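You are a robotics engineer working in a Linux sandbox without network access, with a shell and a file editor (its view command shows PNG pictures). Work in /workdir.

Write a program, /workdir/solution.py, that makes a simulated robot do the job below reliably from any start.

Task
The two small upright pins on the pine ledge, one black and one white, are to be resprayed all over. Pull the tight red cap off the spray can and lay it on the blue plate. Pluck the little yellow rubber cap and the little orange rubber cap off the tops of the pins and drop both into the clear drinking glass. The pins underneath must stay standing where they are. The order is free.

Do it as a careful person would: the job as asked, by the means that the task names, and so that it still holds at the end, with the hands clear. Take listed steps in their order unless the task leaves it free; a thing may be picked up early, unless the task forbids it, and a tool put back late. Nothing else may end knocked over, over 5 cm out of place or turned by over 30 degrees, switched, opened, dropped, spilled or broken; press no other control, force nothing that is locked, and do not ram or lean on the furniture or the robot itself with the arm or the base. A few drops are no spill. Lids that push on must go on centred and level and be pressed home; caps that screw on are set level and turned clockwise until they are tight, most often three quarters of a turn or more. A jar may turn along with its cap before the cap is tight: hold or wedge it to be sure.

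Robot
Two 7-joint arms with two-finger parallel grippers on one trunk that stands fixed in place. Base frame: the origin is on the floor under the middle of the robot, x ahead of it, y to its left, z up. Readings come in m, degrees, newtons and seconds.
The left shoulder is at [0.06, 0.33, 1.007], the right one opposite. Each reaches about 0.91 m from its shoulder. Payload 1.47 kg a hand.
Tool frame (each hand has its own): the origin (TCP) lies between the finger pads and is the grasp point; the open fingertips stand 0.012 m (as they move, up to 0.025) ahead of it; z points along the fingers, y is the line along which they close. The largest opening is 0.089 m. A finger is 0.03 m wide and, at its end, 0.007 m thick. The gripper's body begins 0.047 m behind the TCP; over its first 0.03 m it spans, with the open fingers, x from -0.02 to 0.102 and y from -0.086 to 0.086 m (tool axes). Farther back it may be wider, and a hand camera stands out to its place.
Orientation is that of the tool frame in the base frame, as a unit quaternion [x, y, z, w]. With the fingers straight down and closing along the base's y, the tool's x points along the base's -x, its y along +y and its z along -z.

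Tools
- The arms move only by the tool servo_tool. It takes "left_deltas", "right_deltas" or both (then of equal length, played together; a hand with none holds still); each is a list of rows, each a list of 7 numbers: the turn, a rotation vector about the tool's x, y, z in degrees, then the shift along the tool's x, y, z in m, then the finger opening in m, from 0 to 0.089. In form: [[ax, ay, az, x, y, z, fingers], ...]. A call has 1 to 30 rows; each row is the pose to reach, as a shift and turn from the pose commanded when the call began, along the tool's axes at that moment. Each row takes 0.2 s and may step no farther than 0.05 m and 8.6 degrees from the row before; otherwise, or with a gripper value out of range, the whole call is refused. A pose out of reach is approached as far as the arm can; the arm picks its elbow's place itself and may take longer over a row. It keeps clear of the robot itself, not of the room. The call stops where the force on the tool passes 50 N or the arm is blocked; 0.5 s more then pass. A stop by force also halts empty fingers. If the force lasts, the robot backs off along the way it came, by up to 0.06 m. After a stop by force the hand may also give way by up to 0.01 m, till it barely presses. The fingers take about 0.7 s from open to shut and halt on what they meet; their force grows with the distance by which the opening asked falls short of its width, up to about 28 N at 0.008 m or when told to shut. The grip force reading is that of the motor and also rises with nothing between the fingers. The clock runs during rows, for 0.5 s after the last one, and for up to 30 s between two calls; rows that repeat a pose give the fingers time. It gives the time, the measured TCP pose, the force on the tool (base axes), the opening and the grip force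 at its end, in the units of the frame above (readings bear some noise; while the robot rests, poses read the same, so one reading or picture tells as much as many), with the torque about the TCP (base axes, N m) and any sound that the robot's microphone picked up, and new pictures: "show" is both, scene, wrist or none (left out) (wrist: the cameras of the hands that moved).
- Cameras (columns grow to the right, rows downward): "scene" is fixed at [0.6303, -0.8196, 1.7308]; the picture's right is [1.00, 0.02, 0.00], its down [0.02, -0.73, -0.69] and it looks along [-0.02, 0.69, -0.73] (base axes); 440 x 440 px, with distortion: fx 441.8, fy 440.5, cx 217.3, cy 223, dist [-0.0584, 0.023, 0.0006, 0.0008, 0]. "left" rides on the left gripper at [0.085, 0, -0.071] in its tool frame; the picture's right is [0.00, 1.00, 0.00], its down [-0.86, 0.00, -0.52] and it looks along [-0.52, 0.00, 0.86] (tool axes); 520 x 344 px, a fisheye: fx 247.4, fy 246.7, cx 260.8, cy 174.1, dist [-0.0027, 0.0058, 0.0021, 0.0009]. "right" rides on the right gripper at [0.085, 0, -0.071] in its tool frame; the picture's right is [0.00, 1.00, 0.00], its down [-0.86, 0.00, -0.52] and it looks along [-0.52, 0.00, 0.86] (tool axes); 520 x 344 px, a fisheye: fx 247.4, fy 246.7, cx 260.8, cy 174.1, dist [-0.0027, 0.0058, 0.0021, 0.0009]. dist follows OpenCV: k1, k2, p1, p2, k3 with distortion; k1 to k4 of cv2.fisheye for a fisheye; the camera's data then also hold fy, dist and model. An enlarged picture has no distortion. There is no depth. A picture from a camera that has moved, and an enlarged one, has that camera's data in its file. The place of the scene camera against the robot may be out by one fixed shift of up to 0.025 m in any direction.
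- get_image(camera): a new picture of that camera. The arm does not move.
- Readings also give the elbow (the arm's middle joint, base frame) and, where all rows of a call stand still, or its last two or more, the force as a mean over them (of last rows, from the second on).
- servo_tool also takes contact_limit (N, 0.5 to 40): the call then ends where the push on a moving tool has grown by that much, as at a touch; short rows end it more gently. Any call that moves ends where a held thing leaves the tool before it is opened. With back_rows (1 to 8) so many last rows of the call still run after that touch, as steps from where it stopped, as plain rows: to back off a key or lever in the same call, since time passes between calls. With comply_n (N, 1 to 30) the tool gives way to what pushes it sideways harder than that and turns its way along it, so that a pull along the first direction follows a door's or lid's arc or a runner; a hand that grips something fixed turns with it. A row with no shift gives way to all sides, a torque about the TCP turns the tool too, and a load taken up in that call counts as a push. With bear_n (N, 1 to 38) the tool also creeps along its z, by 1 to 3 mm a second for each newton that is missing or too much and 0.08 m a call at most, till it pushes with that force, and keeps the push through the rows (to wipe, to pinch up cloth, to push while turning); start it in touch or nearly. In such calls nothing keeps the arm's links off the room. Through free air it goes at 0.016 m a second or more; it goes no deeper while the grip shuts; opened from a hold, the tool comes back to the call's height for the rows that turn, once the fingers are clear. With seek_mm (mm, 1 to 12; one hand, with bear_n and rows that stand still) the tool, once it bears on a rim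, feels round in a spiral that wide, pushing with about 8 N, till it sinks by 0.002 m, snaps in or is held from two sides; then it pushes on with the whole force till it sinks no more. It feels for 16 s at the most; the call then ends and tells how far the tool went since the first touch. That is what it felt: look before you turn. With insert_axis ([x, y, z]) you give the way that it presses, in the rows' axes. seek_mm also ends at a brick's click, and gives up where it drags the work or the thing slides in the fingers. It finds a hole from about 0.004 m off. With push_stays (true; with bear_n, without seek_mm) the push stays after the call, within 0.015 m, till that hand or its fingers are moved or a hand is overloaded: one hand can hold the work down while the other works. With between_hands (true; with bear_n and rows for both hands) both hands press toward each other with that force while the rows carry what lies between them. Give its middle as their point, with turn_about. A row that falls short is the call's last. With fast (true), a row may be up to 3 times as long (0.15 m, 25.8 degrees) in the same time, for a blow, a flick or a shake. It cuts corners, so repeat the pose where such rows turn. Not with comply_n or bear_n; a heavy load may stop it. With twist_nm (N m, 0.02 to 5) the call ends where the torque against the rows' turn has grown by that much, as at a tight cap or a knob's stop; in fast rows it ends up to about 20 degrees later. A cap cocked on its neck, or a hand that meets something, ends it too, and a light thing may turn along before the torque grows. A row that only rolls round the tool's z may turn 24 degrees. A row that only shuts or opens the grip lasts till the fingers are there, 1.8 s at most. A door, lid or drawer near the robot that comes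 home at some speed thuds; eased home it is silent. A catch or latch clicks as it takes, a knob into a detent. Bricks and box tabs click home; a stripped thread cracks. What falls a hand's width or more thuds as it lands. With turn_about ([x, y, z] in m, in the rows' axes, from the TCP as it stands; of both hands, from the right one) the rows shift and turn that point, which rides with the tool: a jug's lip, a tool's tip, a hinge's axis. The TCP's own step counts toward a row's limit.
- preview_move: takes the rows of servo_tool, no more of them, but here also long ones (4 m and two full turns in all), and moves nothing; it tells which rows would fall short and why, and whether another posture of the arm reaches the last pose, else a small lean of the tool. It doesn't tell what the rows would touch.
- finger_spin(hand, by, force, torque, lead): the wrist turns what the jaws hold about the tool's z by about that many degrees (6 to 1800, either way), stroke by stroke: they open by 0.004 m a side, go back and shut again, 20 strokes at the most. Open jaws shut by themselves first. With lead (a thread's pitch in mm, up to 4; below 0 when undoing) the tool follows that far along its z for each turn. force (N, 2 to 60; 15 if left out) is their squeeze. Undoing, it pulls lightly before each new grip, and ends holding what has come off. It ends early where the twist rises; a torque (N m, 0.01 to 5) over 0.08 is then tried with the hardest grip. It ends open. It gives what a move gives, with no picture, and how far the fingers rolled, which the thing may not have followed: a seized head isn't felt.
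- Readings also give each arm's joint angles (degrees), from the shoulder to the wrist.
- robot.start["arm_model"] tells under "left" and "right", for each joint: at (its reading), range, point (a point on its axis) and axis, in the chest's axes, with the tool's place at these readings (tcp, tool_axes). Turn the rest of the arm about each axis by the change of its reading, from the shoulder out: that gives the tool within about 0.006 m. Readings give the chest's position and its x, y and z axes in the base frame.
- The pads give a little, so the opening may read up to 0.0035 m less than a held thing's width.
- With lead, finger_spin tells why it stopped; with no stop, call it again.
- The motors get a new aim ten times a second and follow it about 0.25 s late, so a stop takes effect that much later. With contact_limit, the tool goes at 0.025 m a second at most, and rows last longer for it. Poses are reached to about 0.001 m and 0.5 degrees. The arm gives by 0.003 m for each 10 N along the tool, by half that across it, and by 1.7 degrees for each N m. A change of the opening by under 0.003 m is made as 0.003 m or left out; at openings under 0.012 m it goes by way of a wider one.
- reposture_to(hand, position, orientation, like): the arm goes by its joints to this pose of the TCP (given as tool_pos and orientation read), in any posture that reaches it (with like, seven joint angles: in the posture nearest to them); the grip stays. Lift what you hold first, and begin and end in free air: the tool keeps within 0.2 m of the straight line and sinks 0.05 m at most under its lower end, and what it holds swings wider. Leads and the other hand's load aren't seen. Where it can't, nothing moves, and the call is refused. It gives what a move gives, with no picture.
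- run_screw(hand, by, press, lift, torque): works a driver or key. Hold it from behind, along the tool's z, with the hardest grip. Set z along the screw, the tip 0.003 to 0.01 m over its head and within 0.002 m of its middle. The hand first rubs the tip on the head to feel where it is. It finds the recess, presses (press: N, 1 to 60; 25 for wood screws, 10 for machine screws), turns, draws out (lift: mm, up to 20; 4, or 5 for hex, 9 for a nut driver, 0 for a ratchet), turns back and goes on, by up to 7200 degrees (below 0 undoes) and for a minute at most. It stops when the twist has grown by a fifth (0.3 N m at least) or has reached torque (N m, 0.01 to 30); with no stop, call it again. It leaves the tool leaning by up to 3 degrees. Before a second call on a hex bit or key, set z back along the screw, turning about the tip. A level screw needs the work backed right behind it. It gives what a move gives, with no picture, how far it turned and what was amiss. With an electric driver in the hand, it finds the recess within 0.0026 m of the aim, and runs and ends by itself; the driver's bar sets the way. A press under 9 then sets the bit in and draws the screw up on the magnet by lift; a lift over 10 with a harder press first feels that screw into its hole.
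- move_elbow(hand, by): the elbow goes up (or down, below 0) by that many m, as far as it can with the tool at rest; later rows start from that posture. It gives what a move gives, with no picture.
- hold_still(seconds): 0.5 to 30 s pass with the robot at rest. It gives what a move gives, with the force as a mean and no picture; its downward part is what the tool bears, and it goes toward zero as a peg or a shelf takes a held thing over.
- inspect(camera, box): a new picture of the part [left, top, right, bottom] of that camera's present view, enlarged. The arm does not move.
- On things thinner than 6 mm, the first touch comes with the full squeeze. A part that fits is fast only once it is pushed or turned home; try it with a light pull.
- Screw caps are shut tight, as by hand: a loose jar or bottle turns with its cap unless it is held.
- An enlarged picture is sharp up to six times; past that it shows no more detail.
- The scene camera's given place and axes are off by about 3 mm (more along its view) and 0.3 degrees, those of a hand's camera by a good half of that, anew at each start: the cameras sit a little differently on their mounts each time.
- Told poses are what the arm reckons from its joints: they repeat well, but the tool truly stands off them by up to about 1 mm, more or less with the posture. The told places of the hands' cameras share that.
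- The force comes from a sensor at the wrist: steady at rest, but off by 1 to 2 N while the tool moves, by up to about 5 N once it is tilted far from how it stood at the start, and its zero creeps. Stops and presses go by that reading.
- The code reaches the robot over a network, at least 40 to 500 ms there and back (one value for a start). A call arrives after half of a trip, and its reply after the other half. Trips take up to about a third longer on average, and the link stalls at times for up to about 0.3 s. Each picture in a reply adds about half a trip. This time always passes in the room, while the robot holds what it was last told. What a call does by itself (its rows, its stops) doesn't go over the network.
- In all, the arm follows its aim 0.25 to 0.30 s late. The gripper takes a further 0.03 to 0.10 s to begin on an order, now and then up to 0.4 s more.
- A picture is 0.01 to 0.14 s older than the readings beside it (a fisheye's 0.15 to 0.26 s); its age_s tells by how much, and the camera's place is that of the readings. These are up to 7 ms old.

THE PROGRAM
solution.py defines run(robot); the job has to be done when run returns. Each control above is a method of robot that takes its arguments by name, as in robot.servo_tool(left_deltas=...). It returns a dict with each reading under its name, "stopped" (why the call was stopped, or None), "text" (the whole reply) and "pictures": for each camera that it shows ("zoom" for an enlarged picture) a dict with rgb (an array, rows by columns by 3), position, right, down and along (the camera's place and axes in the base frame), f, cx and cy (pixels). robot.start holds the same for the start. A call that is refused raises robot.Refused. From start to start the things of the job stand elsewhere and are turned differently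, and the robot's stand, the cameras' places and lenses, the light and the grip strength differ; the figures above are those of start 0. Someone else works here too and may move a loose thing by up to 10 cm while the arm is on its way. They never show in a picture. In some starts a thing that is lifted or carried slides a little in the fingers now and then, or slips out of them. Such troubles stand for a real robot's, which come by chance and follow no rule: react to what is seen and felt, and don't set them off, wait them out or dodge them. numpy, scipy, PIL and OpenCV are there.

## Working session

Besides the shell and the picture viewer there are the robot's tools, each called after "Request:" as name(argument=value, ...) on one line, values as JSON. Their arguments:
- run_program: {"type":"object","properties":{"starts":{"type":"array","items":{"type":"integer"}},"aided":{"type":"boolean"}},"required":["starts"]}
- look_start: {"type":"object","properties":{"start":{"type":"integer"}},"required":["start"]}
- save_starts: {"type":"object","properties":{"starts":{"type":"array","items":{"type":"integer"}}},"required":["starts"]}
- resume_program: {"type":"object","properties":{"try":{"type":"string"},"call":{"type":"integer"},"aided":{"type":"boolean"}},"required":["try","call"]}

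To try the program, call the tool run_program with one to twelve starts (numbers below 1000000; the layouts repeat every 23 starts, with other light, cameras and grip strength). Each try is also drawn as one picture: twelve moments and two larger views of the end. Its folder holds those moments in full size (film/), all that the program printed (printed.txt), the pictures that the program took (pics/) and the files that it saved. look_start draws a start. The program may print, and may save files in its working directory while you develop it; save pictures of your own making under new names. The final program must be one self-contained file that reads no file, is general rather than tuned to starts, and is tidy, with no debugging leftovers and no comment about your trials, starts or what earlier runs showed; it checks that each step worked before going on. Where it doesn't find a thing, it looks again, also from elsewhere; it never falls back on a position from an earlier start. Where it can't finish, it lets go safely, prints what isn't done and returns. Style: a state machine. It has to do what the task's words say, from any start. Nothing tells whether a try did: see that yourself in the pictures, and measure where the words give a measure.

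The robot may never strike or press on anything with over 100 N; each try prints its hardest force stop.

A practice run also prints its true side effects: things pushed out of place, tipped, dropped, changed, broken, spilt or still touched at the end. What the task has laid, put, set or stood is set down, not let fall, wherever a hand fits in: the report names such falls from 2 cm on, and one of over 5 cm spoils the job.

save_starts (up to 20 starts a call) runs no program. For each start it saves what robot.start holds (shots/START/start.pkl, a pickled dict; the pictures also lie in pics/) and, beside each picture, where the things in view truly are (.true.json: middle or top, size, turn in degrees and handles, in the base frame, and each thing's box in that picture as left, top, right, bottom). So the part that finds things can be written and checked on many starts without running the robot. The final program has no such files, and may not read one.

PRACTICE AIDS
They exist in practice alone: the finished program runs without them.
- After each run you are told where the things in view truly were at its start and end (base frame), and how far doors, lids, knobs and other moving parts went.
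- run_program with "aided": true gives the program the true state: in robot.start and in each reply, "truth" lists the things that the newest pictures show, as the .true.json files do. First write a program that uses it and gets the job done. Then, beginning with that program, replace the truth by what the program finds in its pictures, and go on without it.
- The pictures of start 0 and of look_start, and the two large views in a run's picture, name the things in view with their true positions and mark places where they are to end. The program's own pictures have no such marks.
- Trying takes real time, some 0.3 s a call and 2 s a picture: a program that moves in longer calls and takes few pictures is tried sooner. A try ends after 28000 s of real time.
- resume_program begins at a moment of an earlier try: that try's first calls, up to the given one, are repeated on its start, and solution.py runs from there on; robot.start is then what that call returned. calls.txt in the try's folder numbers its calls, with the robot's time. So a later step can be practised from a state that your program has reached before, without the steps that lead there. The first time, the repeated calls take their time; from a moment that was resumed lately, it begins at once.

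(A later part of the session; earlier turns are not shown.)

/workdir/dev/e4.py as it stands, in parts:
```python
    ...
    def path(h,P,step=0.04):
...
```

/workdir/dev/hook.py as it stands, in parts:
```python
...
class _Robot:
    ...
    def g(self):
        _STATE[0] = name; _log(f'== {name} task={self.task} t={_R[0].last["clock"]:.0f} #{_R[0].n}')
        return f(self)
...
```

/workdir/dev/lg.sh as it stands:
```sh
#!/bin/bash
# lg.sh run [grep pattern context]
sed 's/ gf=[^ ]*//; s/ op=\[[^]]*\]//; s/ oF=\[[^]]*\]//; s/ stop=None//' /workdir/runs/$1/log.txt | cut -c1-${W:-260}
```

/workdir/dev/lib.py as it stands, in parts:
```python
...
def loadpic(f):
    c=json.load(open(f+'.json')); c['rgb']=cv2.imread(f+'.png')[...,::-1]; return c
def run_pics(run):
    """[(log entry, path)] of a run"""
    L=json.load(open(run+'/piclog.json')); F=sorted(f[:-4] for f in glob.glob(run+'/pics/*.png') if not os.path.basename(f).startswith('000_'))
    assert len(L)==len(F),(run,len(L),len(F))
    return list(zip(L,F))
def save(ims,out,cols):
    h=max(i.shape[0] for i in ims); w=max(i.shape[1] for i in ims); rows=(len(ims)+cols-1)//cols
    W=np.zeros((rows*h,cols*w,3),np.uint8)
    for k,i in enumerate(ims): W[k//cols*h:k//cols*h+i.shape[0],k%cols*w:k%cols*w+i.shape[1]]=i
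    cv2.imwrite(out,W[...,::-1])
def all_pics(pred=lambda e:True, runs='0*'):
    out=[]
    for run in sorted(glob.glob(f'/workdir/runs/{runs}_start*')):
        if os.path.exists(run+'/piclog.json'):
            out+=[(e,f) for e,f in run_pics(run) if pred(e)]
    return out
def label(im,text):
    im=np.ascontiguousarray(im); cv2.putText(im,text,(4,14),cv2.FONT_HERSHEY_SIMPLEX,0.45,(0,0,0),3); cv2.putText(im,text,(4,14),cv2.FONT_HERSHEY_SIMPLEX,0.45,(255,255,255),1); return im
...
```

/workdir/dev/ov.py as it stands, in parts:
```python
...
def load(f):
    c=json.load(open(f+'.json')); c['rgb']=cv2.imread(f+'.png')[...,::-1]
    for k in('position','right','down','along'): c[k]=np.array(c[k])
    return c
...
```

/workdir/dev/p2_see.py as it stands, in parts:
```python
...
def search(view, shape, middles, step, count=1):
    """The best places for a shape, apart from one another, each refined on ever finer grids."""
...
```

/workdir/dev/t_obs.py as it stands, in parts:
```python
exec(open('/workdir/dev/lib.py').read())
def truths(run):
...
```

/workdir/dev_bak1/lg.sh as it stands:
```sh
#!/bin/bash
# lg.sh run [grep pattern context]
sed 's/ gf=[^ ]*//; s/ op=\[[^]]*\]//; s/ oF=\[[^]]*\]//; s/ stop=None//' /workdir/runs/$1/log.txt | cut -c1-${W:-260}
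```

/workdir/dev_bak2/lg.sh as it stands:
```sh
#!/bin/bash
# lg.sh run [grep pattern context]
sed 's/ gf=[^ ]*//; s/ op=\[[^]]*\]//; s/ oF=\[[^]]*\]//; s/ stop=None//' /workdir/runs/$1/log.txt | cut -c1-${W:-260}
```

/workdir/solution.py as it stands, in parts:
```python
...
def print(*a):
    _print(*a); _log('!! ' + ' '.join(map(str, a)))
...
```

```bash
cd /workdir; for r in 112 118 114; do echo "#### $r"; W=200 dev/lg.sh 013_start$r | grep -B6 '!!' | head -24; done
```

```text
#### 112
  #48 t=65.5 right n=2 p=[ 0.7097 -0.1675  0.9285] F=[0.0, -0.2, 0.1] gap=0.022 q=[-54, 89, 96, 113, -125, 62, 54]
  #49 t=67.8 right n=8 p=[ 0.7096 -0.1676  0.9587] F=[0.1, -0.2, -0.1] gap=0.022 q=[-53, 87, 99, 113, -122, 64, 53]
== drop_cap task=yellow cap t=68 #49
  #51 t=71.9 right n=14 p=[ 0.8654 -0.1762  1.0254] F=[-0.3, -0.1, 0.1] gap=0.022 q=[-35, 94, 100, 78, -148, 39, 54]
   glance#52 can: [0.8956 0.079 ] err=[-1.4  1. ] s=[0.33, 0.73]
   see#52 right glass: NOT FOUND s=[0.16]
!! yellow cap: the glass is not to be seen
--
   see#66 left plate: [ 0.8497 -0.4151] err=[-2.3 -6.1] s=[0.21]
  #68 t=85.0 left n=8 p=[0.5062 0.2405 1.2298] F=[-1.2, 0.8, -1.5] gap=0.0889 q=[-70, 86, 145, 128, -88, 87, 39]
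== choose task=survey t=85 #68
== drop_cap task=yellow cap t=85 #68
   glance#69 can: [0.8958 0.0786] err=[-1.2  0.6] s=[0.33, 0.73]
   see#69 right glass: NOT FOUND s=[0.17]
!! yellow cap: the glass is not to be seen
--
   see#76 left plate: [ 0.8503 -0.416 ] err=[-1.7 -7. ] s=[0.28]
  #78 t=92.1 left n=8 p=[0.506  0.2394 1.2302] F=[-1.2, 0.7, -1.0] gap=0.0889 q=[-70, 86, 145, 127, -88, 86, 40]
== choose task=survey t=92 #78
== drop_cap task=yellow cap t=92 #78
   glance#79 can: [0.8956 0.0792] err=[-1.4  1.2] s=[0.33, 0.73]
   see#79 right glass: NOT FOUND s=[0.17]
!! yellow cap: the glass is not to be seen
--
#### 118
  #21 t=34.4 right n=2 p=[ 0.5106 -0.2202  1.2303] F=[1.8, -1.3, -1.1] gap=0.0441 q=[-71, 74, 143, 127, -91, 89, 56]
  #23 t=38.1 right n=15 p=[ 0.6549 -0.0363  0.9927] F=[1.5, -0.6, -0.5] gap=0.0441 q=[-40, 81, 102, 109, -110, 67, 49]
   glance#24 can: [0.715  0.1272] err=[1.  1.2] s=[0.28, 0.73]
   see#24 right yellow cap: [ 0.7187 -0.004 ] err=[-1.3  1. ] z=0.925/0.925 s=[0.63]
  #25 t=41.3 right n=6 p=[ 0.6891 -0.0178  0.9543] F=[1.3, -0.5, -0.5] gap=0.0441 q=[-34, 84, 98, 102, -114, 63, 48]
   see#26 right yellow cap: NOT FOUND s=[0.41, 0.33]
!! yellow cap: the yellow cap is not to be seen
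--
== pluck_cap task=yellow cap t=47 #33
  #35 t=51.8 right n=15 p=[ 0.6552 -0.0365  0.992 ] F=[1.4, -0.5, -0.4] gap=0.0441 q=[-40, 79, 102, 109, -109, 66, 50]
   glance#36 can: [0.7154 0.127 ] err=[1.4 1. ] s=[0.28, 0.74]
   see#36 right yellow cap: [ 0.7193 -0.0047] err=[-0.7  0.3] z=0.925/0.925 s=[0.61]
  #37 t=55.0 right n=6 p=[ 0.6906 -0.0192  0.9545] F=[1.3, -0.4, -0.5] gap=0.0441 q=[-34, 82, 97, 101, -113, 62, 48]
   see#38 right yellow cap: NOT FOUND s=[0.42, 0.31]
!! yellow cap: the yellow cap is not to be seen
--
== pluck_cap task=yellow cap t=61 #45
  #47 t=65.4 right n=15 p=[ 0.6567 -0.0365  0.9927] F=[1.5, -0.7, -0.5] gap=0.0441 q=[-40, 79, 101, 109, -109, 65, 50]
   glance#48 can: [0.7117 0.1285] err=[-2.3  2.5] s=[0.3, 0.75]
   see#48 right yellow cap: [ 0.7187 -0.004 ] err=[-1.3  1. ] z=0.925/0.925 s=[0.63]
  #49 t=68.7 right n=6 p=[ 0.6897 -0.0182  0.9549] F=[1.3, -0.6, -0.5] gap=0.0441 q=[-34, 82, 96, 101, -113, 62, 48]
   see#50 right yellow cap: NOT FOUND s=[0.4, 0.29]
!! yellow cap: the yellow cap is not to be seen
--
#### 114
== carry_can task=can t=201 #117
  #119 t=206.6 left n=14 p=[0.6091 0.0351 1.0513] F=[-0.5, -0.2, 0.3] gap=0.0888 q=[-53, 68, 101, 124, -123, 48, 69]
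   see#120 left can: [ 0.6879 -0.0087] err=[-1.1  0.3] s=[0.85]
  #121 t=210.0 left n=6 p=[0.6503 0.0107 1.0278] F=[0.0, -0.2, 0.2] gap=0.0888 q=[-44, 72, 95, 115, -129, 46, 69]
   glance#122 glass: [ 0.8923 -0.0043] err=[ 3.3 -0.3] s=[0.61]
   see#122 left can: NOT FOUND s=[0.5]
!! can: the can is not to be seen
--
   see#156 right can: [0.8444 0.1531] err=[1.4 4.1] s=[0.89]
   see#156 right plate: [ 0.755  -0.3593] err=[-1.   3.7] s=[0.94]
   see#157 right glass: [ 0.887 -0.003] err=[-2.  1.] s=[0.21, 0.88]
   see#157 right lid: [ 0.7549 -0.3558] err=[-0.1  4.2] s=[0.83, 0.0]
== choose task=survey t=263 #157
== finish task=survey t=263 #157
!! Done.
```

```bash
cd /workdir; for r in 107 111; do echo "#### $r"; sed 's/ q=\[[^]]*\]//; s/ stop=None//; s/ gf=[^ ]*//' runs/013_start$r/log.txt | grep -A16 "at lid" | cut -c1-230; done; grep -h BIGERR runs/013*/log.txt | head -20
```

```text
#### 107
   at lid: right [ 0.6563 -0.0516  1.0659 24.9712 41.6887]
  #104 t=176.4 right n=2 p=[ 0.6572 -0.0533  1.0671] F=[0.2, -2.8, 1.0] gap=0.0656 oF=[-0.8, 2.7, -0.3] op=[0.6474, -0.0486, 0.9402]
  #105 t=181.1 right n=17 p=[ 0.6627 -0.054   1.0801] F=[-1.4, -0.7, -5.5] gap=0.0656 oF=[-0.2, 0.8, 0.0] op=[0.6491, -0.0518, 0.953] stop=stopped in row 17 (right hand): the arm was blocked; the commanded pose is now the measured
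  #106 t=182.9 right n=5 p=[ 0.6576 -0.0546  1.072 ] F=[1.8, -2.4, 6.3] gap=0.0656 oF=[-2.7, 2.2, -11.9] op=[0.6473, -0.0507, 0.9451]
  #107 t=184.3 right n=2 p=[ 0.657  -0.0535  1.066 ] F=[-0.4, 0.0, -0.6] gap=0.0888 oF=[-0.9, -0.1, -5.0] op=[0.6487, -0.052, 0.9522]
!! lid: the red cap does not come off
== recover task=lid t=184 #107
  #108 t=186.9 right n=9 p=[ 0.5942 -0.0805  1.1262] F=[-0.1, 0.1, -0.3] gap=0.0888 oF=[-0.9, -0.1, -5.1] op=[0.6488, -0.0519, 0.9522]
  #109 t=189.0 left n=24 p=[ 0.6488 -0.0523  0.94  ] F=[-0.6, -0.2, -3.8] gap=0.0656 oF=[-0.5, 0.2, -0.4] op=[0.5944, -0.0804, 1.1261] stop=stopped in row 7 (left hand): the force on the tool changed by as much as was asked; the c
  #110 t=190.4 left n=2 p=[ 0.6488 -0.0523  0.94  ] F=[-0.8, 0.0, -1.0] gap=0.0888 oF=[-0.4, 0.0, -0.5] op=[0.5943, -0.0805, 1.1262]
== survey task=lid t=190 #110
  #112 t=193.5 right n=10 p=[ 0.4582 -0.2201  1.2297] F=[-0.5, 0.6, -0.7] gap=0.0888 oF=[-0.7, 0.0, -1.3] op=[0.6488, -0.0522, 0.94]
  #113 t=196.1 left n=9 p=[ 0.561  -0.0328  0.9495] F=[-0.6, -0.1, -1.3] gap=0.0888 oF=[-0.8, 0.3, -0.5] op=[0.4581, -0.2201, 1.2296]
  #115 t=200.7 left n=18 p=[0.4573 0.2401 1.2293] F=[-0.4, 0.2, -0.6] gap=0.0888 oF=[-0.7, 0.0, -0.5] op=[0.4582, -0.2201, 1.2296]
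   see#116 right can: [ 0.6589 -0.0529] err=[-0.1  1.1] s=[0.86]
   see#116 right plate: [ 0.7533 -0.3799] err=[2.3 2.1] s=[0.93]
   see#117 right glass: [ 0.8757 -0.1917] err=[3.7 1.3] s=[0.38, 0.99]
--
   at lid: right [ 0.6578 -0.0578  1.0663 24.0369 42.1502]
  #132 t=227.7 right n=2 p=[ 0.6586 -0.0595  1.0673] F=[-0.3, -3.0, 1.5] gap=0.066 oF=[-1.1, 2.8, 0.2] op=[0.6478, -0.0547, 0.9405]
  #133 t=232.6 right n=17 p=[ 0.6579 -0.0574  1.1114] F=[-0.3, 0.1, -0.8] gap=0.0588 oF=[-1.0, -0.2, -4.2] op=[0.6476, -0.0556, 0.9392]
== lay_lid task=lid t=233 #133
  #135 t=240.5 right n=29 p=[ 0.753  -0.3002  0.9704] F=[-0.5, -0.1, -1.0] gap=0.0588 oF=[-0.7, 0.0, -5.0] op=[0.6476, -0.0559, 0.9393]
  #136 t=243.5 right n=7 p=[ 0.7515 -0.3815  0.9599] F=[-0.3, -0.2, -0.8] gap=0.0588 oF=[-0.8, -0.1, -4.9] op=[0.6477, -0.0557, 0.9393]
   MOVED lid [ 0.659 -0.058  1.058] -> [ 0.754 -0.379  0.95 ]
   see#137 right plate: [ 0.7537 -0.3833] err=[ 2.7 -1.3] s=[0.37]
  #138 t=247.4 right n=18 p=[ 0.7517 -0.3815  0.9267] F=[-0.6, 0.1, -0.1] gap=0.0588 oF=[-0.7, -0.1, -3.5] op=[0.6477, -0.0557, 0.9392] stop=stopped in row 14 (right hand): the force on the tool changed by as much as was asked; th
  #139 t=248.8 right n=2 p=[ 0.7518 -0.3816  0.9267] F=[0.0, -0.1, -0.9] gap=0.0888 oF=[-0.6, -0.1, -2.2] op=[0.6477, -0.0557, 0.9392]
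== recover task=lid t=249 #139
  #140 t=251.4 right n=9 p=[ 0.6846 -0.3766  0.9895] F=[-0.2, -0.1, -0.7] gap=0.0888 oF=[-0.1, 0.0, -1.7] op=[0.6477, -0.0557, 0.9392]
  #141 t=252.7 left n=20 p=[ 0.6478 -0.0557  0.9392] F=[-0.3, 0.3, -0.7] gap=0.0656 oF=[-0.4, -0.2, -0.9] op=[0.6848, -0.3765, 0.9894] stop=stopped in row 3 (left hand): the force on the tool changed by as much as was asked; the c
  #142 t=254.0 left n=2 p=[ 0.6478 -0.0557  0.9391] F=[-0.8, 0.1, -0.8] gap=0.0888 oF=[-0.2, -0.2, -0.6] op=[0.6848, -0.3765, 0.9894]
== survey task=lid t=254 #142
  #144 t=258.2 right n=16 p=[ 0.458  -0.2199  1.2296] F=[-0.2, -0.1, -0.5] gap=0.0888 oF=[-0.7, 0.1, -0.8] op=[0.6478, -0.0556, 0.9391]
  #145 t=260.8 left n=9 p=[ 0.5599 -0.0369  0.9508] F=[-0.3, 0.4, -0.9] gap=0.0888 oF=[-0.2, 0.0, -0.5] op=[0.4582, -0.2201, 1.2296]
#### 111
   at lid: right [ 0.7665 -0.0069  1.0662 24.4924 41.9663]
  #78 t=120.8 right n=2 p=[ 0.7665 -0.007   1.0666] F=[-1.3, 1.3, 0.5] gap=0.0659 oF=[0.3, 0.0, 0.4] op=[0.7585, -0.004, 0.9404]
  #79 t=124.3 right n=17 p=[ 0.7672 -0.0082  1.1101] F=[0.3, -0.2, 0.4] gap=0.05 oF=[0.2, 0.1, -1.5] op=[0.7587, -0.004, 0.9396] stop=stopped in row 15 (right hand): the held thing left the tool; the commanded pose is now the meas
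!! lid: the lid slipped out of the fingers
== recover task=lid t=124 #79
  #80 t=126.4 right n=7 p=[ 0.7074 -0.0335  1.1263] F=[0.1, -0.1, 0.5] gap=0.05 oF=[-1.3, 0.6, -0.5] op=[0.7587, -0.0038, 0.9392]
  #81 t=127.7 left n=20 p=[ 0.7588 -0.0038  0.9392] F=[-0.5, 0.7, 0.0] gap=0.0655 oF=[0.1, -0.2, 0.2] op=[0.7075, -0.0335, 1.1263] stop=stopped in row 3 (left hand): the force on the tool changed by as much as was asked; the comma
  #82 t=129.0 left n=2 p=[ 0.7588 -0.0037  0.9392] F=[-0.4, 0.6, 0.3] gap=0.0888 oF=[0.3, -0.3, 0.3] op=[0.7075, -0.0335, 1.1263]
== survey task=lid t=129 #82
  #84 t=132.2 right n=12 p=[ 0.5531 -0.2195  1.23  ] F=[0.2, -0.2, 0.4] gap=0.05 oF=[-0.1, 0.6, 0.1] op=[0.7588, -0.0039, 0.9392]
  #85 t=134.7 left n=9 p=[0.6692 0.0055 0.9506] F=[-0.1, 0.3, 0.2] gap=0.0888 oF=[0.3, -0.1, 0.4] op=[0.5534, -0.2192, 1.2299]
  #87 t=138.9 left n=17 p=[0.5539 0.2406 1.2307] F=[0.0, 0.7, 0.0] gap=0.0888 oF=[0.2, -0.2, 0.4] op=[0.5534, -0.2194, 1.2299]
   see#88 right can: [ 0.7662 -0.0102] err=[-3.8 -5.2] s=[0.85]
   see#88 right plate: [ 0.8827 -0.421 ] err=[-6.3 -1. ] s=[0.66]
   see#89 right glass: [ 0.874  -0.0557] err=[-6.  -4.7] s=[0.3, 1.0]
   see#89 right lid: [ 0.7662 -0.0102] err=[-3.8 -5.2] s=[0.39, 0.39, 0.77]
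== choose task=survey t=139 #89
--
   at lid: right [ 0.7675 -0.0065  1.0659 24.5024 42.0686]
  #104 t=164.3 right n=2 p=[ 0.767  -0.0058  1.0666] F=[-0.9, 0.9, 1.0] gap=0.0659 oF=[0.0, 0.2, 0.4] op=[0.7591, -0.0027, 0.9406]
  #105 t=168.4 right n=17 p=[ 0.7681 -0.0064  1.1121] F=[0.2, -0.4, 0.0] gap=0.0659 oF=[-0.5, 0.9, -2.0] op=[0.759, -0.0025, 0.9399]
== lay_lid task=lid t=168 #105
  #107 t=176.0 right n=29 p=[ 0.8827 -0.2847  0.9778] F=[0.7, 0.1, -0.6] gap=0.0649 oF=[-0.4, 1.0, -2.3] op=[0.7592, -0.0026, 0.9399]
  #108 t=179.1 right n=12 p=[ 0.8812 -0.4196  0.96  ] F=[0.7, -0.3, 0.0] gap=0.0649 oF=[-0.2, 0.9, -2.6] op=[0.7592, -0.0025, 0.9399]
   MOVED lid [ 0.771 -0.004  1.058] -> [ 0.88  -0.42   0.951]
   see#109 right plate: [ 0.885  -0.4212] err=[-4.  -1.2] s=[0.58]
  #110 t=182.7 right n=18 p=[ 0.881  -0.4197  0.928 ] F=[0.9, -0.3, 1.1] gap=0.0649 oF=[0.0, 0.8, -1.2] op=[0.7592, -0.0026, 0.9399] stop=stopped in row 13 (right hand): the force on the tool changed by as much as was asked; the c
  #111 t=183.9 right n=2 p=[ 0.881  -0.4197  0.928 ] F=[0.6, -0.5, 0.2] gap=0.0888 oF=[0.4, 0.7, -0.1] op=[0.7592, -0.0026, 0.9399]
== recover task=lid t=184 #111
  #112 t=186.4 right n=9 p=[ 0.814  -0.4126  0.99  ] F=[0.6, -0.4, 0.1] gap=0.0888 oF=[0.3, 0.5, 0.0] op=[0.7592, -0.0026, 0.9399]
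  #113 t=187.6 left n=20 p=[ 0.7594 -0.0026  0.9395] F=[0.6, 0.7, 0.6] gap=0.0655 oF=[0.5, -0.4, 0.1] op=[0.8143, -0.4126, 0.9901] stop=stopped in row 3 (left hand): the force on the tool changed by as much as was asked; the comma
  #114 t=188.9 left n=2 p=[ 0.7594 -0.0026  0.9395] F=[0.0, 0.8, 0.1] gap=0.0888 oF=[0.4, -0.4, -0.1] op=[0.8142, -0.4125, 0.9901]
== survey task=lid t=189 #114
  #116 t=193.3 right n=18 p=[ 0.5537 -0.2201  1.2301] F=[0.6, -0.5, 0.3] gap=0.0888 oF=[0.1, 0.8, 0.1] op=[0.7593, -0.0026, 0.9395]
  #117 t=194.5 move_elbow right elbow=[0.1461, -0.5629, 1.172]
   see#17 right can: [ 0.7627 -0.0127] err=[-7.3 -6.7] BIGERR s=[0.77]
   see#38 right can: [ 0.7627 -0.0122] err=[-7.3 -6.2] BIGERR s=[0.77]
   see#58 right can: [ 0.7627 -0.0124] err=[-7.3 -6.4] BIGERR s=[0.78]
   see#86 left plate: [ 0.8519 -0.4184] err=[-0.1 -9.4] BIGERR s=[0.26]
   see#96 left plate: [ 0.8507 -0.4182] err=[-1.3 -9.2] BIGERR s=[0.28]
   see#211 left plate: [ 0.8494 -0.4187] err=[-2.6 -9.7] BIGERR s=[0.23]
   see#236 right can: [0.888  0.0753] err=[-9.  -2.7] BIGERR s=[0.86]
   see#146 right lid: [ 0.8476 -0.3802] err=[ 8.6 -3.2] BIGERR s=[0.9, 0.0]
   glance#32 can: [ 0.7757 -0.0572] err=[ 77.7 -22.2] BIGERR s=[0.25, 0.72]
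   glance#52 can: [ 0.805  -0.0464] err=[107.  -11.4] BIGERR s=[0.28, 0.61]
   see#17 right can: [0.8069 0.0993] err=[-9.1 -3.7] BIGERR s=[0.71]
   see#43 right can: [0.8071 0.0989] err=[-8.9 -4.1] BIGERR s=[0.67]
   see#17 right plate: [ 0.8398 -0.4419] err=[10.8 -0.9] BIGERR s=[0.97]
   see#18 right glass: [ 0.8087 -0.2347] err=[8.7 3.3] BIGERR s=[0.41, 0.92]
   see#38 right plate: [ 0.8408 -0.44  ] err=[11.8  1. ] BIGERR s=[0.97]
   see#52 right glass: [ 0.808  -0.2327] err=[8.  5.3] BIGERR s=[0.44]
   see#58 right plate: [ 0.8405 -0.4425] err=[11.5 -1.5] BIGERR s=[0.97]
   see#59 right glass: [ 0.8087 -0.2353] err=[8.7 2.7] BIGERR s=[0.39, 0.8]
   see#90 right plate: [ 0.8405 -0.4431] err=[11.5 -2.1] BIGERR s=[0.97]
   see#91 right glass: [ 0.8087 -0.235 ] err=[8.7 3. ] BIGERR s=[0.37, 0.82]
```

```bash
cd /workdir; sed -n 100,108p runs/013_start107/calls.txt | cut -c1-200; cat > dev/e6.py <<'E'
import numpy as np
from scipy.spatial.transform import Rotation as R
np.set_printoptions(precision=4,suppress=True,linewidth=200)
def run(robot):
    r=robot.start
    def show(r,k):
        o=f'{k:2d} '
        for h in('right','left'):
            A=R.from_quat(r[h+'_orientation']).as_matrix()
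            o+=f"{h[0]} p={np.array(r[h+'_tool_pos'])} pitch={np.degrees(np.arcsin(-A[2,2])):.1f} roll={np.degrees(np.arcsin(A[2,1])):.1f} F={r[h+'_contact_force']} g={r[h+'_finger_gap']} "
        print(o,r.get('stopped'))
    show(r,0)
    up=R.from_quat(r['right_orientation']).as_matrix()[2]
    for k in range(1,16):
        r=robot.servo_tool(right_deltas=[[0,0,0,*(up*d),0.05] for d in(0.0025,0.005,0.005)])
        show(r,k*5)
        if r['stopped']: print(r['text']); break
E
cp dev/e6.py solution.py
```

```text
100 168.7 s get_image
101 172.0 s servo_tool
102 172.2 s get_image
103 174.8 s servo_tool
104 176.4 s servo_tool
105 181.1 s servo_tool
106 182.9 s servo_tool
107 184.3 s servo_tool
108 186.9 s servo_tool
```

```bash
cd /workdir; cat > dev/pick.py <<'E'
"""pick.py out cols scale RUN:call ..."""
import sys; exec(open('/workdir/dev/lib.py').read())
out,cols,sc=sys.argv[1],int(sys.argv[2]),float(sys.argv[3]); ims=[]
for a in sys.argv[4:]:
    run,n=a.split(':'); run=glob.glob('/workdir/runs/'+run.replace('s','_start'))[0]
    e,f=[(e,f) for e,f in run_pics(run) if e['n']==int(n)][0]
    ims.append(label(cv2.resize(loadpic(f)['rgb'],None,fx=sc,fy=sc,interpolation=cv2.INTER_CUBIC),a))
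save(ims,out,cols)
E
grep -l "err=\[ 77.7" runs/013*/log.txt; python3 dev/pick.py /tmp/a.png 2 1.2 013s112:52 013s118:26 013s114:122 013s116:32
```

```text
runs/013_start116/log.txt
```

View /tmp/a.png

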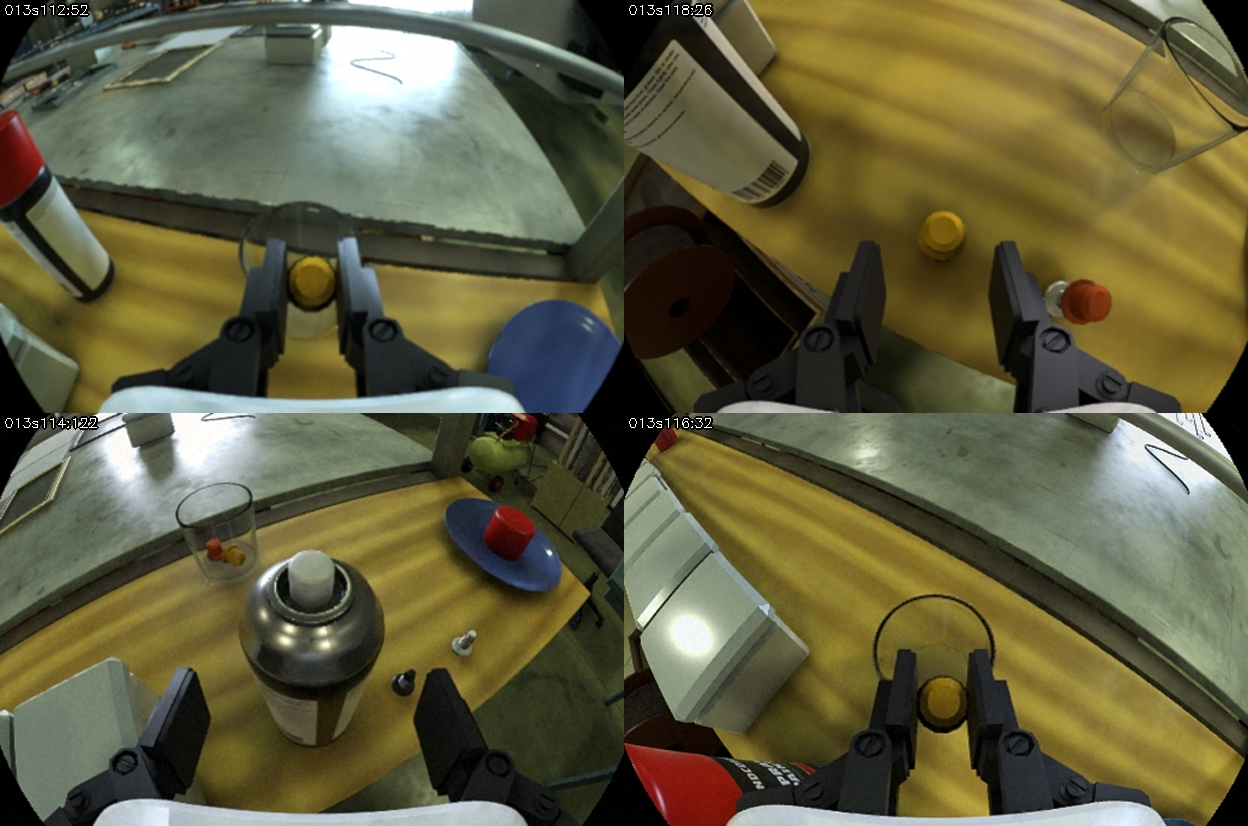

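Request:
resume_program(try="013_start107", call=104)

```text
start 107: the program ran to its end; ended at 190 s after 9 calls; force stops 0; side effects: touch up can was pushed out of place; touch up can is still touched; touch up can/cap is still touched; picture: runs/014_start107/film.png
truly, at the start (base frame, m): spray can middle [0.901, 0.013, 0.974], turned 29.0 degrees; side plate middle [0.751, -0.382, 0.895], turned -91.0 degrees; masking cap middle [0.67, -0.146, 0.925], turned -180.0 degrees; tumbler middle [0.872, -0.193, 0.931], turned -118.0 degrees; masking cap middle [0.67, -0.226, 0.925], turned -180.0 degrees; plunger pin middle [0.67, -0.146, 0.9], turned -180.0 degrees; plunger pin middle [0.67, -0.226, 0.9], turned -180.0 degrees; fixings tub middle [0.695, 0.109, 0.935], turned -90.0 degrees; fixings tub middle [0.698, 0.234, 0.935], turned -90.0 degrees
truly, at the end (base frame, m): spray can middle [0.661, -0.053, 0.986], turned 28.0 degrees; side plate middle [0.751, -0.382, 0.895], turned -91.0 degrees; masking cap middle [0.881, -0.206, 0.907], turned 17.0 degrees; tumbler middle [0.872, -0.193, 0.931], turned -118.0 degrees; masking cap middle [0.877, -0.174, 0.907], turned 95.0 degrees; plunger pin middle [0.67, -0.225, 0.9], turned -180.0 degrees; lid middle [0.663, -0.051, 1.07], turned 28.0 degrees; fixings tub middle [0.695, 0.109, 0.935], turned -90.0 degrees; fixings tub middle [0.698, 0.234, 0.935], turned -90.0 degrees; fixings tub middle [0.697, 0.359, 0.935], turned -91.0 degrees
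truly, parts that move: spline reel turns from 0 (shut) to 360 (open) degrees: 0 at the start, 0 to 0 on the way, 0 at the end
tch=41.9 roll=0.5 F=[0.2, -3.5, -4.9] g=0.0656 l p=[ 0.6476 -0.0485  0.9404] pitch=5.7 roll=0.4 F=[-1.0, 3.5, -0.2] g=0.0656  None
10 r p=[ 0.6579 -0.0528  1.0698] pitch=42.0 roll=0.6 F=[-0.7, -3.1, -9.7] g=0.0656 l p=[ 0.6475 -0.049   0.943 ] pitch=5.6 roll=0.7 F=[-0.5, 3.2, 4.4] g=0.0656  None
15 r p=[ 0.6583 -0.0532  1.0724] pitch=42.2 roll=0.8 F=[-0.6, -4.0, -12.9] g=0.0656 l p=[ 0.6477 -0.0494  0.9457] pitch=5.5 roll=0.6 F=[-0.3, 4.0, 6.9] g=0.0656  None
20 r p=[ 0.6585 -0.0531  1.075 ] pitch=42.3 roll=0.8 F=[-0.1, -3.9, -15.6] g=0.0656 l p=[ 0.6477 -0.0498  0.9481] pitch=5.2 roll=0.8 F=[-0.8, 4.0, 10.4] g=0.0656  None
25 r p=[ 0.6592 -0.0531  1.0766] pitch=42.6 roll=0.8 F=[-0.8, -4.1, -17.9] g=0.0656 l p=[ 0.6478 -0.0501  0.9496] pitch=5.0 roll=0.8 F=[-0.4, 4.2, 12.2] g=0.0656  None
30 r p=[ 0.6597 -0.0534  1.0769] pitch=42.9 roll=0.8 F=[-0.5, -3.0, -17.8] g=0.0656 l p=[ 0.6477 -0.0506  0.9499] pitch=4.9 roll=0.9 F=[-0.9, 2.8, 11.6] g=0.0656  None
35 r p=[ 0.6606 -0.0538  1.0778] pitch=43.2 roll=0.8 F=[-1.3, -1.6, -18.0] g=0.0656 l p=[ 0.6482 -0.051   0.9506] pitch=4.9 roll=0.9 F=[0.0, 2.1, 12.2] g=0.0656  None
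40 r p=[ 0.6617 -0.0538  1.0781] pitch=43.6 roll=0.7 F=[-2.4, -1.1, -18.9] g=0.0656 l p=[ 0.6483 -0.0515  0.9513] pitch=5.0 roll=1.0 F=[1.3, 1.1, 13.2] g=0.0656  None
45 r p=[ 0.6629 -0.0538  1.0794] pitch=43.9 roll=0.9 F=[-1.2, -0.4, -5.8] g=0.066 l p=[ 0.6489 -0.0516  0.9524] pitch=4.9 roll=1.3 F=[0.2, 0.8, -1.0] g=0.0656  stopped in row 3 (right hand): the arm was blocked; the commanded pose is now the measured one
clock: 189.4
left_tool_pos: [0.6489, -0.0516, 0.9524]
left_orientation: [0.733, -0.07, 0.671, 0.079]
left_contact_force: [0.2, 0.8, -1.0]
left_wrist_torque: [-0.1, -0.29, -0.02]
left_finger_gap: 0.0656
left_grasp_force: 27.8
left_joint angles: [-22.8, 66.7, 75.6, 115.6, -165.0, 73.8, 112.9]
left_elbow: [0.333, 0.3891, 1.1111]
right_tool_pos: [0.6629, -0.0538, 1.0794]
right_orientation: [0.898, 0.199, 0.384, -0.076]
right_contact_force: [-1.2, -0.4, -5.8]
right_wrist_torque: [-0.03, -0.04, -0.03]
right_finger_gap: 0.066
right_grasp_force: 27.9
right_joint angles: [-39.2, 75.2, 109.9, 103.5, -103.2, 72.3, 45.4]
right_elbow: [0.3071, -0.4678, 1.099]
right joints allow a turn about the tool's z of: [150.0, -220.0]
chest position: [0.0002, -0.0001, 1.007]
chest axes: [[1.0, 0.0, -0.0002], [0.0, 1.0, 0.0], [0.0002, 0.0, 1.0]]
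stops so far: 1
stopped in row 3 (right hand): the arm was blocked; the commanded pose is now the measured one
```

```bash
cd /workdir; cat dev/kin.py; python3 - <<'E'
import pickle,numpy as np
np.set_printoptions(precision=3,suppress=True,linewidth=200)
s=pickle.load(open('shots/0/start.pkl','rb'))
for h in('right','left'):
    for k,v in s['arm_model'][h].items(): print(h,k,np.array(v).round(3).tolist())
E
```

```text
import numpy as np
from scipy.spatial.transform import Rotation as Rot

def rot(axis, ang):
    x,y,z=axis; c,s=np.cos(ang),np.sin(ang); C=1-c
    return np.array([[c+x*x*C,x*y*C-z*s,x*z*C+y*s],[y*x*C+z*s,c+y*y*C,y*z*C-x*s],[z*x*C-y*s,z*y*C+x*s,c+z*z*C]])

class Arm:
    def __init__(self,start,hand):
        m=start['arm_model'][hand]
        C=np.array(start['chest axes']).T; c=np.array(start['chest position'])
        self.at=np.radians(m['at']); self.lo,self.hi=np.radians(m['range']).T
        self.pt=np.array(m['point'])@C.T+c
        ax=np.array(m['axis'])@C.T; self.ax=ax/np.linalg.norm(ax,axis=1)[:,None]
        self.tcp=C@np.array(m['tcp'])+c
        self.R=Rot.from_matrix(C@np.array(m['tool_axes']).T).as_matrix()
    def fk(self,q):
        R=np.eye(3); t=np.zeros(3); P=[];A=[]
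        for i in range(7):
            P.append(R@self.pt[i]+t); A.append(R@self.ax[i])
            Ri=rot(self.ax[i],q[i]-self.at[i])
            t=t+R@(self.pt[i]-Ri@self.pt[i]); R=R@Ri
        return R@self.tcp+t,R@self.R,np.array(P),np.array(A)
    def ik(self,p,R,q0,n=200):
        q=np.array(q0,float)
        for _ in range(n):
            t,Rt,P,A=self.fk(q)
            e=np.r_[p-t,0.25*Rot.from_matrix(R@Rt.T).as_rotvec()]
            if np.linalg.norm(e)<1e-4: break
            J=np.vstack([np.cross(A,t-P).T,0.25*A.T])
            dq=J.T@np.linalg.solve(J@J.T+1e-4*np.eye(6),e)
            dq*=min(1,0.2/np.abs(dq).max())
            q=np.clip(q+dq,self.lo,self.hi)
        return q,np.linalg.norm(e)

def tool(az,pitch,roll=0):
    """z heads to azimuth az, pitched down; roll 0: camera on top."""
    a,p=np.radians([az,pitch])
    z=np.array([np.cos(a)*np.cos(p),np.sin(a)*np.cos(p),-np.sin(p)])
    y=np.array([np.sin(a),-np.cos(a),0]); x=np.cross(y,z)
    return np.c_[x,y,z]@rot([0,0,1],np.radians(roll))
right at [70.51, -24.74, -27.41, 86.74, -12.32, 115.13, -139.98]
right range [[-175.0, 175.0], [-116.0, 118.0], [-175.0, 175.0], [-3.0, 181.0], [-175.0, 175.0], [-95.0, 178.0], [-175.0, 175.0]]
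right point [[0.06, -0.33, 0.0], [0.06, -0.33, 0.0], [0.019, -0.446, 0.266], [0.056, -0.414, 0.286], [0.28, -0.247, 0.499], [0.28, -0.247, 0.499], [0.338, -0.199, 0.402]]
right axis [[0.0, 0.0, 1.0], [-0.943, 0.334, 0.0], [-0.14, -0.395, 0.908], [-0.697, 0.69, 0.193], [0.694, 0.583, 0.423], [-0.643, 0.766, -0.001], [-0.001, -0.002, -1.0]]Traceback (most recent call last):
  File "<stdin>", line 5, in <module>
numpy._core._exceptions._UFuncOutputCastingError: Cannot cast ufunc 'multiply' output from dtype('float64') to dtype('bool') with casting rule 'same_kind'
```

```bash
cd /workdir; cat > dev/t_tau.py <<'E'
import pickle,sys,numpy as np
sys.path.insert(0,'/workdir/dev'); from kin import *
np.set_printoptions(precision=2,suppress=True,linewidth=200)
s=pickle.load(open('/workdir/shots/0/start.pkl','rb'))
arms={h:Arm(s,h) for h in('right','left')}
def tau(h,q,F):
    t,R,P,A=arms[h].fk(np.radians(q)); return np.cross(A,t-P)@F,t,P,A
if __name__=='__main__':
    for h,q,F in(('right',[-39.2,75.2,109.9,103.5,-103.2,72.3,45.4],[0,0,-18]),('left',[-22.8,66.7,75.6,115.6,-165.0,73.8,112.9],[0,0,13])):
        T,t,P,A=tau(h,q,np.array(F,float)); print(h,T,t); print(P); print(A)
E
python3 dev/t_tau.py; cat runs/014_start107/printed.txt | head -3 | cut -c1-250; sed -n '/#103 /,/#104 /p' runs/013_start107/log.txt | cut -c1-200
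```

```text
right [  0.     5.26 -10.36   2.28   2.     3.14  -0.  ] [ 0.66 -0.05  1.08]
[[ 0.06 -0.33  1.01]
 [ 0.06 -0.33  1.01]
 [ 0.28 -0.51  1.08]
 [ 0.31 -0.47  1.1 ]
 [ 0.49 -0.19  1.21]
 [ 0.49 -0.19  1.21]
 [ 0.56 -0.1   1.18]]
[[ 0.    0.    1.  ]
 [ 0.63  0.77  0.  ]
 [ 0.75 -0.61  0.26]
 [-0.4  -0.11  0.91]
 [ 0.34  0.9   0.26]
 [-0.74  0.43 -0.52]
 [ 0.66  0.29 -0.69]]
left [ 0.   -5.14  6.92 -3.02 -2.6   1.09 -0.  ] [ 0.65 -0.05  0.95]
[[ 0.06  0.33  1.01]
 [ 0.06  0.33  1.01]
 [ 0.31  0.43  1.12]
 [ 0.33  0.39  1.11]
 [ 0.43  0.07  1.  ]
 [ 0.43  0.07  1.  ]
 [ 0.5  -0.02  0.97]]
[[ 0.    0.   -1.  ]
 [-0.39  0.92  0.  ]
 [-0.85 -0.36 -0.4 ]
 [ 0.26  0.38 -0.89]
 [-0.05  0.92  0.38]
 [ 0.   -0.38  0.93]
 [-0.97  0.21  0.09]]
 0 r p=[ 0.6573 -0.0533  1.0669] pitch=41.6 roll=0.3 F=[0.2, -2.8, 1.0] g=0.0656 l p=[ 0.6475 -0.0485  0.9402] pitch=5.7 roll=0.1 F=[-0.8, 2.7, -0.3] g=0.0656  None
 5 r p=[ 0.6577 -0.0529  1.0671] pitch=41.9 roll=0.5 F=[0.2, -3.5, -4.9] g=0.0656 l p=[ 0.6476 -0.0485  0.9404] pitch=5.7 roll=0.4 F=[-1.0, 3.5, -0.2] g=0.0656  None
10 r p=[ 0.6579 -0.0528  1.0698] pitch=42.0 roll=0.6 F=[-0.7, -3.1, -9.7] g=0.0656 l p=[ 0.6475 -0.049   0.943 ] pitch=5.6 roll=0.7 F=[-0.5, 3.2, 4.4] g=0.0656  None
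  #103 t=174.8 right n=4 p=[ 0.6563 -0.0516  1.0659] F=[-0.5, 0.0, -0.1] gap=0.0888 gf=0.1 q=[-41, 78, 109, 108, -107, 70, 48] oF=[-1.3, 0.6, -1.2] op=[0.6469, -0.0495, 0.9403] stop=None
   at lid: right [ 0.6563 -0.0516  1.0659 24.9712 41.6887]
  #104 t=176.4 right n=2 p=[ 0.6572 -0.0533  1.0671] F=[0.2, -2.8, 1.0] gap=0.0656 gf=28.4 q=[-41, 78, 109, 108, -107, 70, 48] oF=[-0.8, 2.7, -0.3] op=[0.6474, -0.0486, 0.9402] stop=None
```

```bash
cd /workdir; cat > dev/t_cap.py <<'E'
import glob,re
exec(open('/workdir/dev/t_tau.py').read().split("if __name__")[0])
LIM=np.array([50,50,30,30,30,20,20.])
def masses(t,R,P,A):
    z=R[:,2]
    fore=P[4]-P[3]
    return [(1.869,P[1]+0.44*(P[2]-P[1]),2),(1.638,P[2]+0.9*(P[3]-P[2]),3),(1.727,P[3]+0.37*fore,4),(1.32,P[3]+0.93*fore,5),
            (1.325,P[5]+0.85*(t-0.247*z-P[5])+0.033*z,6),(0.17,t-0.16*z,7),(0.9,t-0.09*z,7)]
def capacity(h,q):
    t,R,P,A=arms[h].fk(q); g=np.zeros(7)
    for m,c,n in masses(t,R,P,A): g[:n]+=(np.cross(A,c-P)@[0,0,-9.81*m])[:n]
    u=np.cross(A,t-P)@[0,0,-1.]
    c=(LIM-np.sign(u)*g)/np.maximum(np.abs(u),1e-6)
    return c.min(),c.argmin()+1,P[3],g,u
def swivel(h,q,dz):
    t,R,_,_=arms[h].fk(q); out=[]; a=arms[h]
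    for k in range(200):
        _,_,P,A=a.fk(q); J=np.vstack([np.cross(A,t-P).T,0.25*A.T]); n=np.linalg.svd(J)[2][-1]
        if k==0: 
            if (a.fk(q+0.01*n)[2][3,2]-P[3,2])*dz<0: n=-n
        elif n@last<0: n=-n
        last=n; q2=q+0.05*n
        if (q2<a.lo).any() or (q2>a.hi).any(): break
        q,e=a.ik(t,R,q2)
        if e>1e-3: break
        out.append(q)
    return out
if __name__=='__main__':
  for f in sorted(glob.glob('/workdir/runs/013*/log.txt')):
    L=open(f).read().split('\n')
    for i,l in enumerate(L):
        if 'at lid' in l:
            q=np.radians(eval(re.search(r'q=(\[[^]]*\])',L[i+1]).group(1))); c,j,e,g,u=capacity('right',q)
            print(f.split('/')[-2],l[16:],f'cap {c:.1f} J{j} elbow z {e[2]:.2f}')
            for dz in(1,-1):
                Q=swivel('right',q,dz)[:60]
                print('     ',' '.join('%.2f:%.0f(J%d)'%(capacity('right',x)[2][2],*capacity('right',x)[:2]) for x in Q[3::5]))
            break
E
python3 dev/t_cap.py
```

```text
013_start107  [ 0.6563 -0.0516  1.0659 24.9712 41.6887] cap 18.2 J3 elbow z 1.08
      1.11:19(J3) 1.15:22(J3) 1.18:26(J3) 1.21:34(J3) 1.24:37(J4) 1.25:32(J4) 1.27:29(J4) 1.28:27(J4) 1.28:26(J4) 1.28:25(J4) 1.29:25(J4) 1.29:24(J4)
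      1.05:18(J3) 1.02:20(J3) 0.98:24(J3) 0.95:30(J3) 0.93:38(J3)
013_start111  [ 0.7665 -0.0069  1.0662 24.4924 41.9663] cap 24.1 J3 elbow z 1.12
      1.14:27(J3) 1.16:32(J3) 1.18:39(J3) 1.19:37(J2) 1.20:31(J4) 1.21:28(J4) 1.22:26(J4) 1.22:24(J4) 1.23:23(J4) 1.23:23(J4) 1.23:22(J4) 1.23:22(J4)
      1.10:23(J3) 1.07:23(J3) 1.05:24(J3) 1.02:28(J3) 1.00:29(J2) 0.98:26(J2) 0.96:24(J2) 0.95:22(J2) 0.94:20(J2) 0.94:19(J2)
013_start112  [ 0.7026 -0.0681  1.0666 22.044  41.5537] cap 26.3 J3 elbow z 1.18
      1.20:32(J3) 1.22:38(J4) 1.24:32(J4) 1.25:29(J4) 1.26:27(J4) 1.27:26(J4) 1.27:25(J4) 1.27:24(J4) 1.28:24(J4) 1.28:24(J4) 1.28:24(J4) 1.28:24(J4)
      1.16:22(J3) 1.12:19(J3) 1.09:18(J3) 1.05:18(J3) 1.02:20(J3) 0.99:24(J3) 0.96:31(J3) 0.94:40(J3) 0.92:38(J2)
013_start113  [ 0.7093 -0.0509  1.066  23.1626 42.1131] cap 18.2 J3 elbow z 1.09
      1.12:19(J3) 1.15:22(J3) 1.18:27(J3) 1.20:34(J3) 1.22:37(J4) 1.24:31(J4) 1.25:28(J4) 1.26:26(J4) 1.26:25(J4) 1.27:24(J4) 1.27:24(J4) 1.27:23(J4)
      1.07:18(J3) 1.03:20(J3) 1.00:24(J3) 0.97:29(J3) 0.95:38(J3) 0.93:36(J2) 0.91:32(J2)
013_start114  [ 0.6861 -0.0089  1.0656 26.8216 41.5936] cap 18.0 J3 elbow z 1.08
      1.11:18(J3) 1.14:21(J3) 1.17:25(J3) 1.19:31(J3) 1.22:39(J4) 1.23:33(J4) 1.25:29(J4) 1.26:27(J4) 1.26:26(J4) 1.27:25(J4) 1.27:24(J4) 1.27:24(J4)
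      1.05:19(J3) 1.02:21(J3) 0.99:25(J3) 0.96:32(J3) 0.94:39(J2) 0.92:35(J2)
013_start115  [ 0.7076 -0.0282  1.0655 25.0597 41.9803] cap 18.3 J3 elbow z 1.09
      1.12:19(J3) 1.15:22(J3) 1.18:27(J3) 1.20:34(J3) 1.22:37(J4) 1.23:32(J4) 1.25:28(J4) 1.25:26(J4) 1.26:25(J4) 1.26:24(J4) 1.27:24(J4) 1.27:23(J4)
      1.06:18(J3) 1.03:20(J3) 1.00:24(J3) 0.97:29(J3) 0.95:39(J2) 0.93:34(J2) 0.91:30(J2)
013_start116  [ 0.6972 -0.0376  1.0657 24.2891 41.8979] cap 18.6 J3 elbow z 1.11
      1.13:20(J3) 1.17:24(J3) 1.19:30(J3) 1.22:39(J3) 1.23:34(J4) 1.25:30(J4) 1.26:27(J4) 1.26:26(J4) 1.27:25(J4) 1.27:24(J4) 1.27:24(J4) 1.27:24(J4)
      1.08:18(J3) 1.05:19(J3) 1.02:21(J3) 0.99:26(J3) 0.96:33(J3) 0.94:39(J2) 0.92:35(J2)
013_start117  [ 0.7105  0.0095  1.0662 27.5534 42.1649] cap 18.9 J3 elbow z 1.09
      1.11:20(J3) 1.14:22(J3) 1.17:27(J3) 1.19:34(J3) 1.21:37(J4) 1.23:32(J4) 1.24:29(J4) 1.24:26(J4) 1.25:25(J4) 1.25:24(J4) 1.26:23(J4) 1.26:23(J4)
      1.07:19(J3) 1.04:21(J3) 1.01:24(J3) 0.98:31(J3) 0.96:34(J2) 0.94:31(J2) 0.92:28(J2)
013_start118  [ 0.7069  0.0864  1.0662 32.6588 41.5678] cap 22.0 J3 elbow z 1.10
      1.12:24(J3) 1.15:27(J3) 1.17:33(J3) 1.19:41(J3) 1.20:35(J4) 1.21:30(J4) 1.22:27(J4) 1.23:25(J4) 1.23:24(J4) 1.24:23(J4) 1.24:23(J4) 1.24:22(J4)
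      1.08:22(J3) 1.06:22(J3) 1.03:25(J3) 1.01:31(J3) 0.98:29(J2) 0.97:26(J2) 0.95:23(J2) 0.94:22(J2) 0.93:20(J2)
013_start119  [ 0.7036  0.0496  1.0667 30.3743 41.6262] cap 19.8 J3 elbow z 1.10
      1.12:21(J3) 1.15:24(J3) 1.17:29(J3) 1.19:37(J3) 1.21:36(J4) 1.22:31(J4) 1.23:28(J4) 1.24:26(J4) 1.24:24(J4) 1.25:24(J4) 1.25:23(J4) 1.25:23(J4)
      1.07:20(J3) 1.04:21(J3) 1.02:24(J3) 0.99:30(J3) 0.97:32(J2) 0.95:29(J2) 0.93:26(J2) 0.92:24(J2)
013_start120  [ 0.7125 -0.0835  1.0661 20.6803 41.7754] cap 18.0 J3 elbow z 1.09
      1.11:19(J3) 1.15:21(J3) 1.18:26(J3) 1.20:33(J3) 1.22:37(J4) 1.24:32(J4) 1.25:28(J4) 1.26:26(J4) 1.27:25(J4) 1.27:24(J4) 1.27:24(J4) 1.27:24(J4)
      1.06:18(J3) 1.03:20(J3) 1.00:24(J3) 0.97:30(J3) 0.94:39(J3) 0.92:37(J2)
013_start121  [ 0.7098 -0.0686  1.0665 21.5066 42.0581] cap 18.1 J3 elbow z 1.07
      1.10:18(J3) 1.13:20(J3) 1.16:23(J3) 1.19:29(J3) 1.21:38(J3) 1.23:34(J4) 1.25:30(J4) 1.26:27(J4) 1.26:26(J4) 1.27:25(J4) 1.27:24(J4) 1.27:24(J4)
      1.04:19(J3) 1.01:22(J3) 0.98:27(J3) 0.95:34(J3) 0.93:39(J2) 0.91:34(J2)
```

```bash
cd /workdir; cat > dev/t_cap2.py <<'E'
exec(open('/workdir/dev/t_cap.py').read().split("if __name__")[0])
S=np.array([0.06,-0.33,1.007]); rows=[]
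for f in sorted(glob.glob('/workdir/runs/01[123]*/log.txt')):
    L=open(f).read().split('\n')
    for i,l in enumerate(L):
        if 'at lid' in l:
            q=np.radians(eval(re.search(r'q=(\[[^]]*\])',L[i+1]).group(1)))
            Q=[q]+swivel('right',q,1)[:50]; C=np.array([capacity('right',x)[0] for x in Q]); Z=np.array([capacity('right',x)[2][2] for x in Q])
            t,R,P,A=arms['right'].fk(q); k=C.argmax(); ok=np.flatnonzero(C>=31)
            w=t-0.247*R[:,2]; d=(w-S)/np.linalg.norm(w-S); e=P[3]; c=S+d*((e-S)@d); r=np.linalg.norm(e-c)
            print(f.split('/')[-2],l[16:],f'z0 {Z[0]:.3f} peak {C[k]:.0f} z {Z[k]:.3f} range {Z[ok[0]]:.3f}..{Z[ok[-1]]:.3f} top {Z.max():.3f} share {(Z[k]-c[2])/r:.2f} ({(Z[ok[0]]-c[2])/r:.2f}..{(Z[ok[-1]]-c[2])/r:.2f}) dist {np.linalg.norm(w-S):.3f}',np.degrees(Q[k]).round(0))
            break
E
python3 dev/t_cap2.py
```

```text
Traceback (most recent call last):
  File "/workdir/dev/t_cap2.py", line 1, in <module>
    exec(open('/workdir/dev/t_cap.py').read().split("if __name__")[0])
    ~~~~^^^^^^^^^^^^^^^^^^^^^^^^^^^^^^^^^^^^^^^^^^^^^^^^^^^^^^^^^^^^^^
  File "<string>", line 2
    exec(open('/workdir/dev/t_tau.py').read().split("
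                                                    ^
SyntaxError: unterminated string literal (detected at line 2)
```

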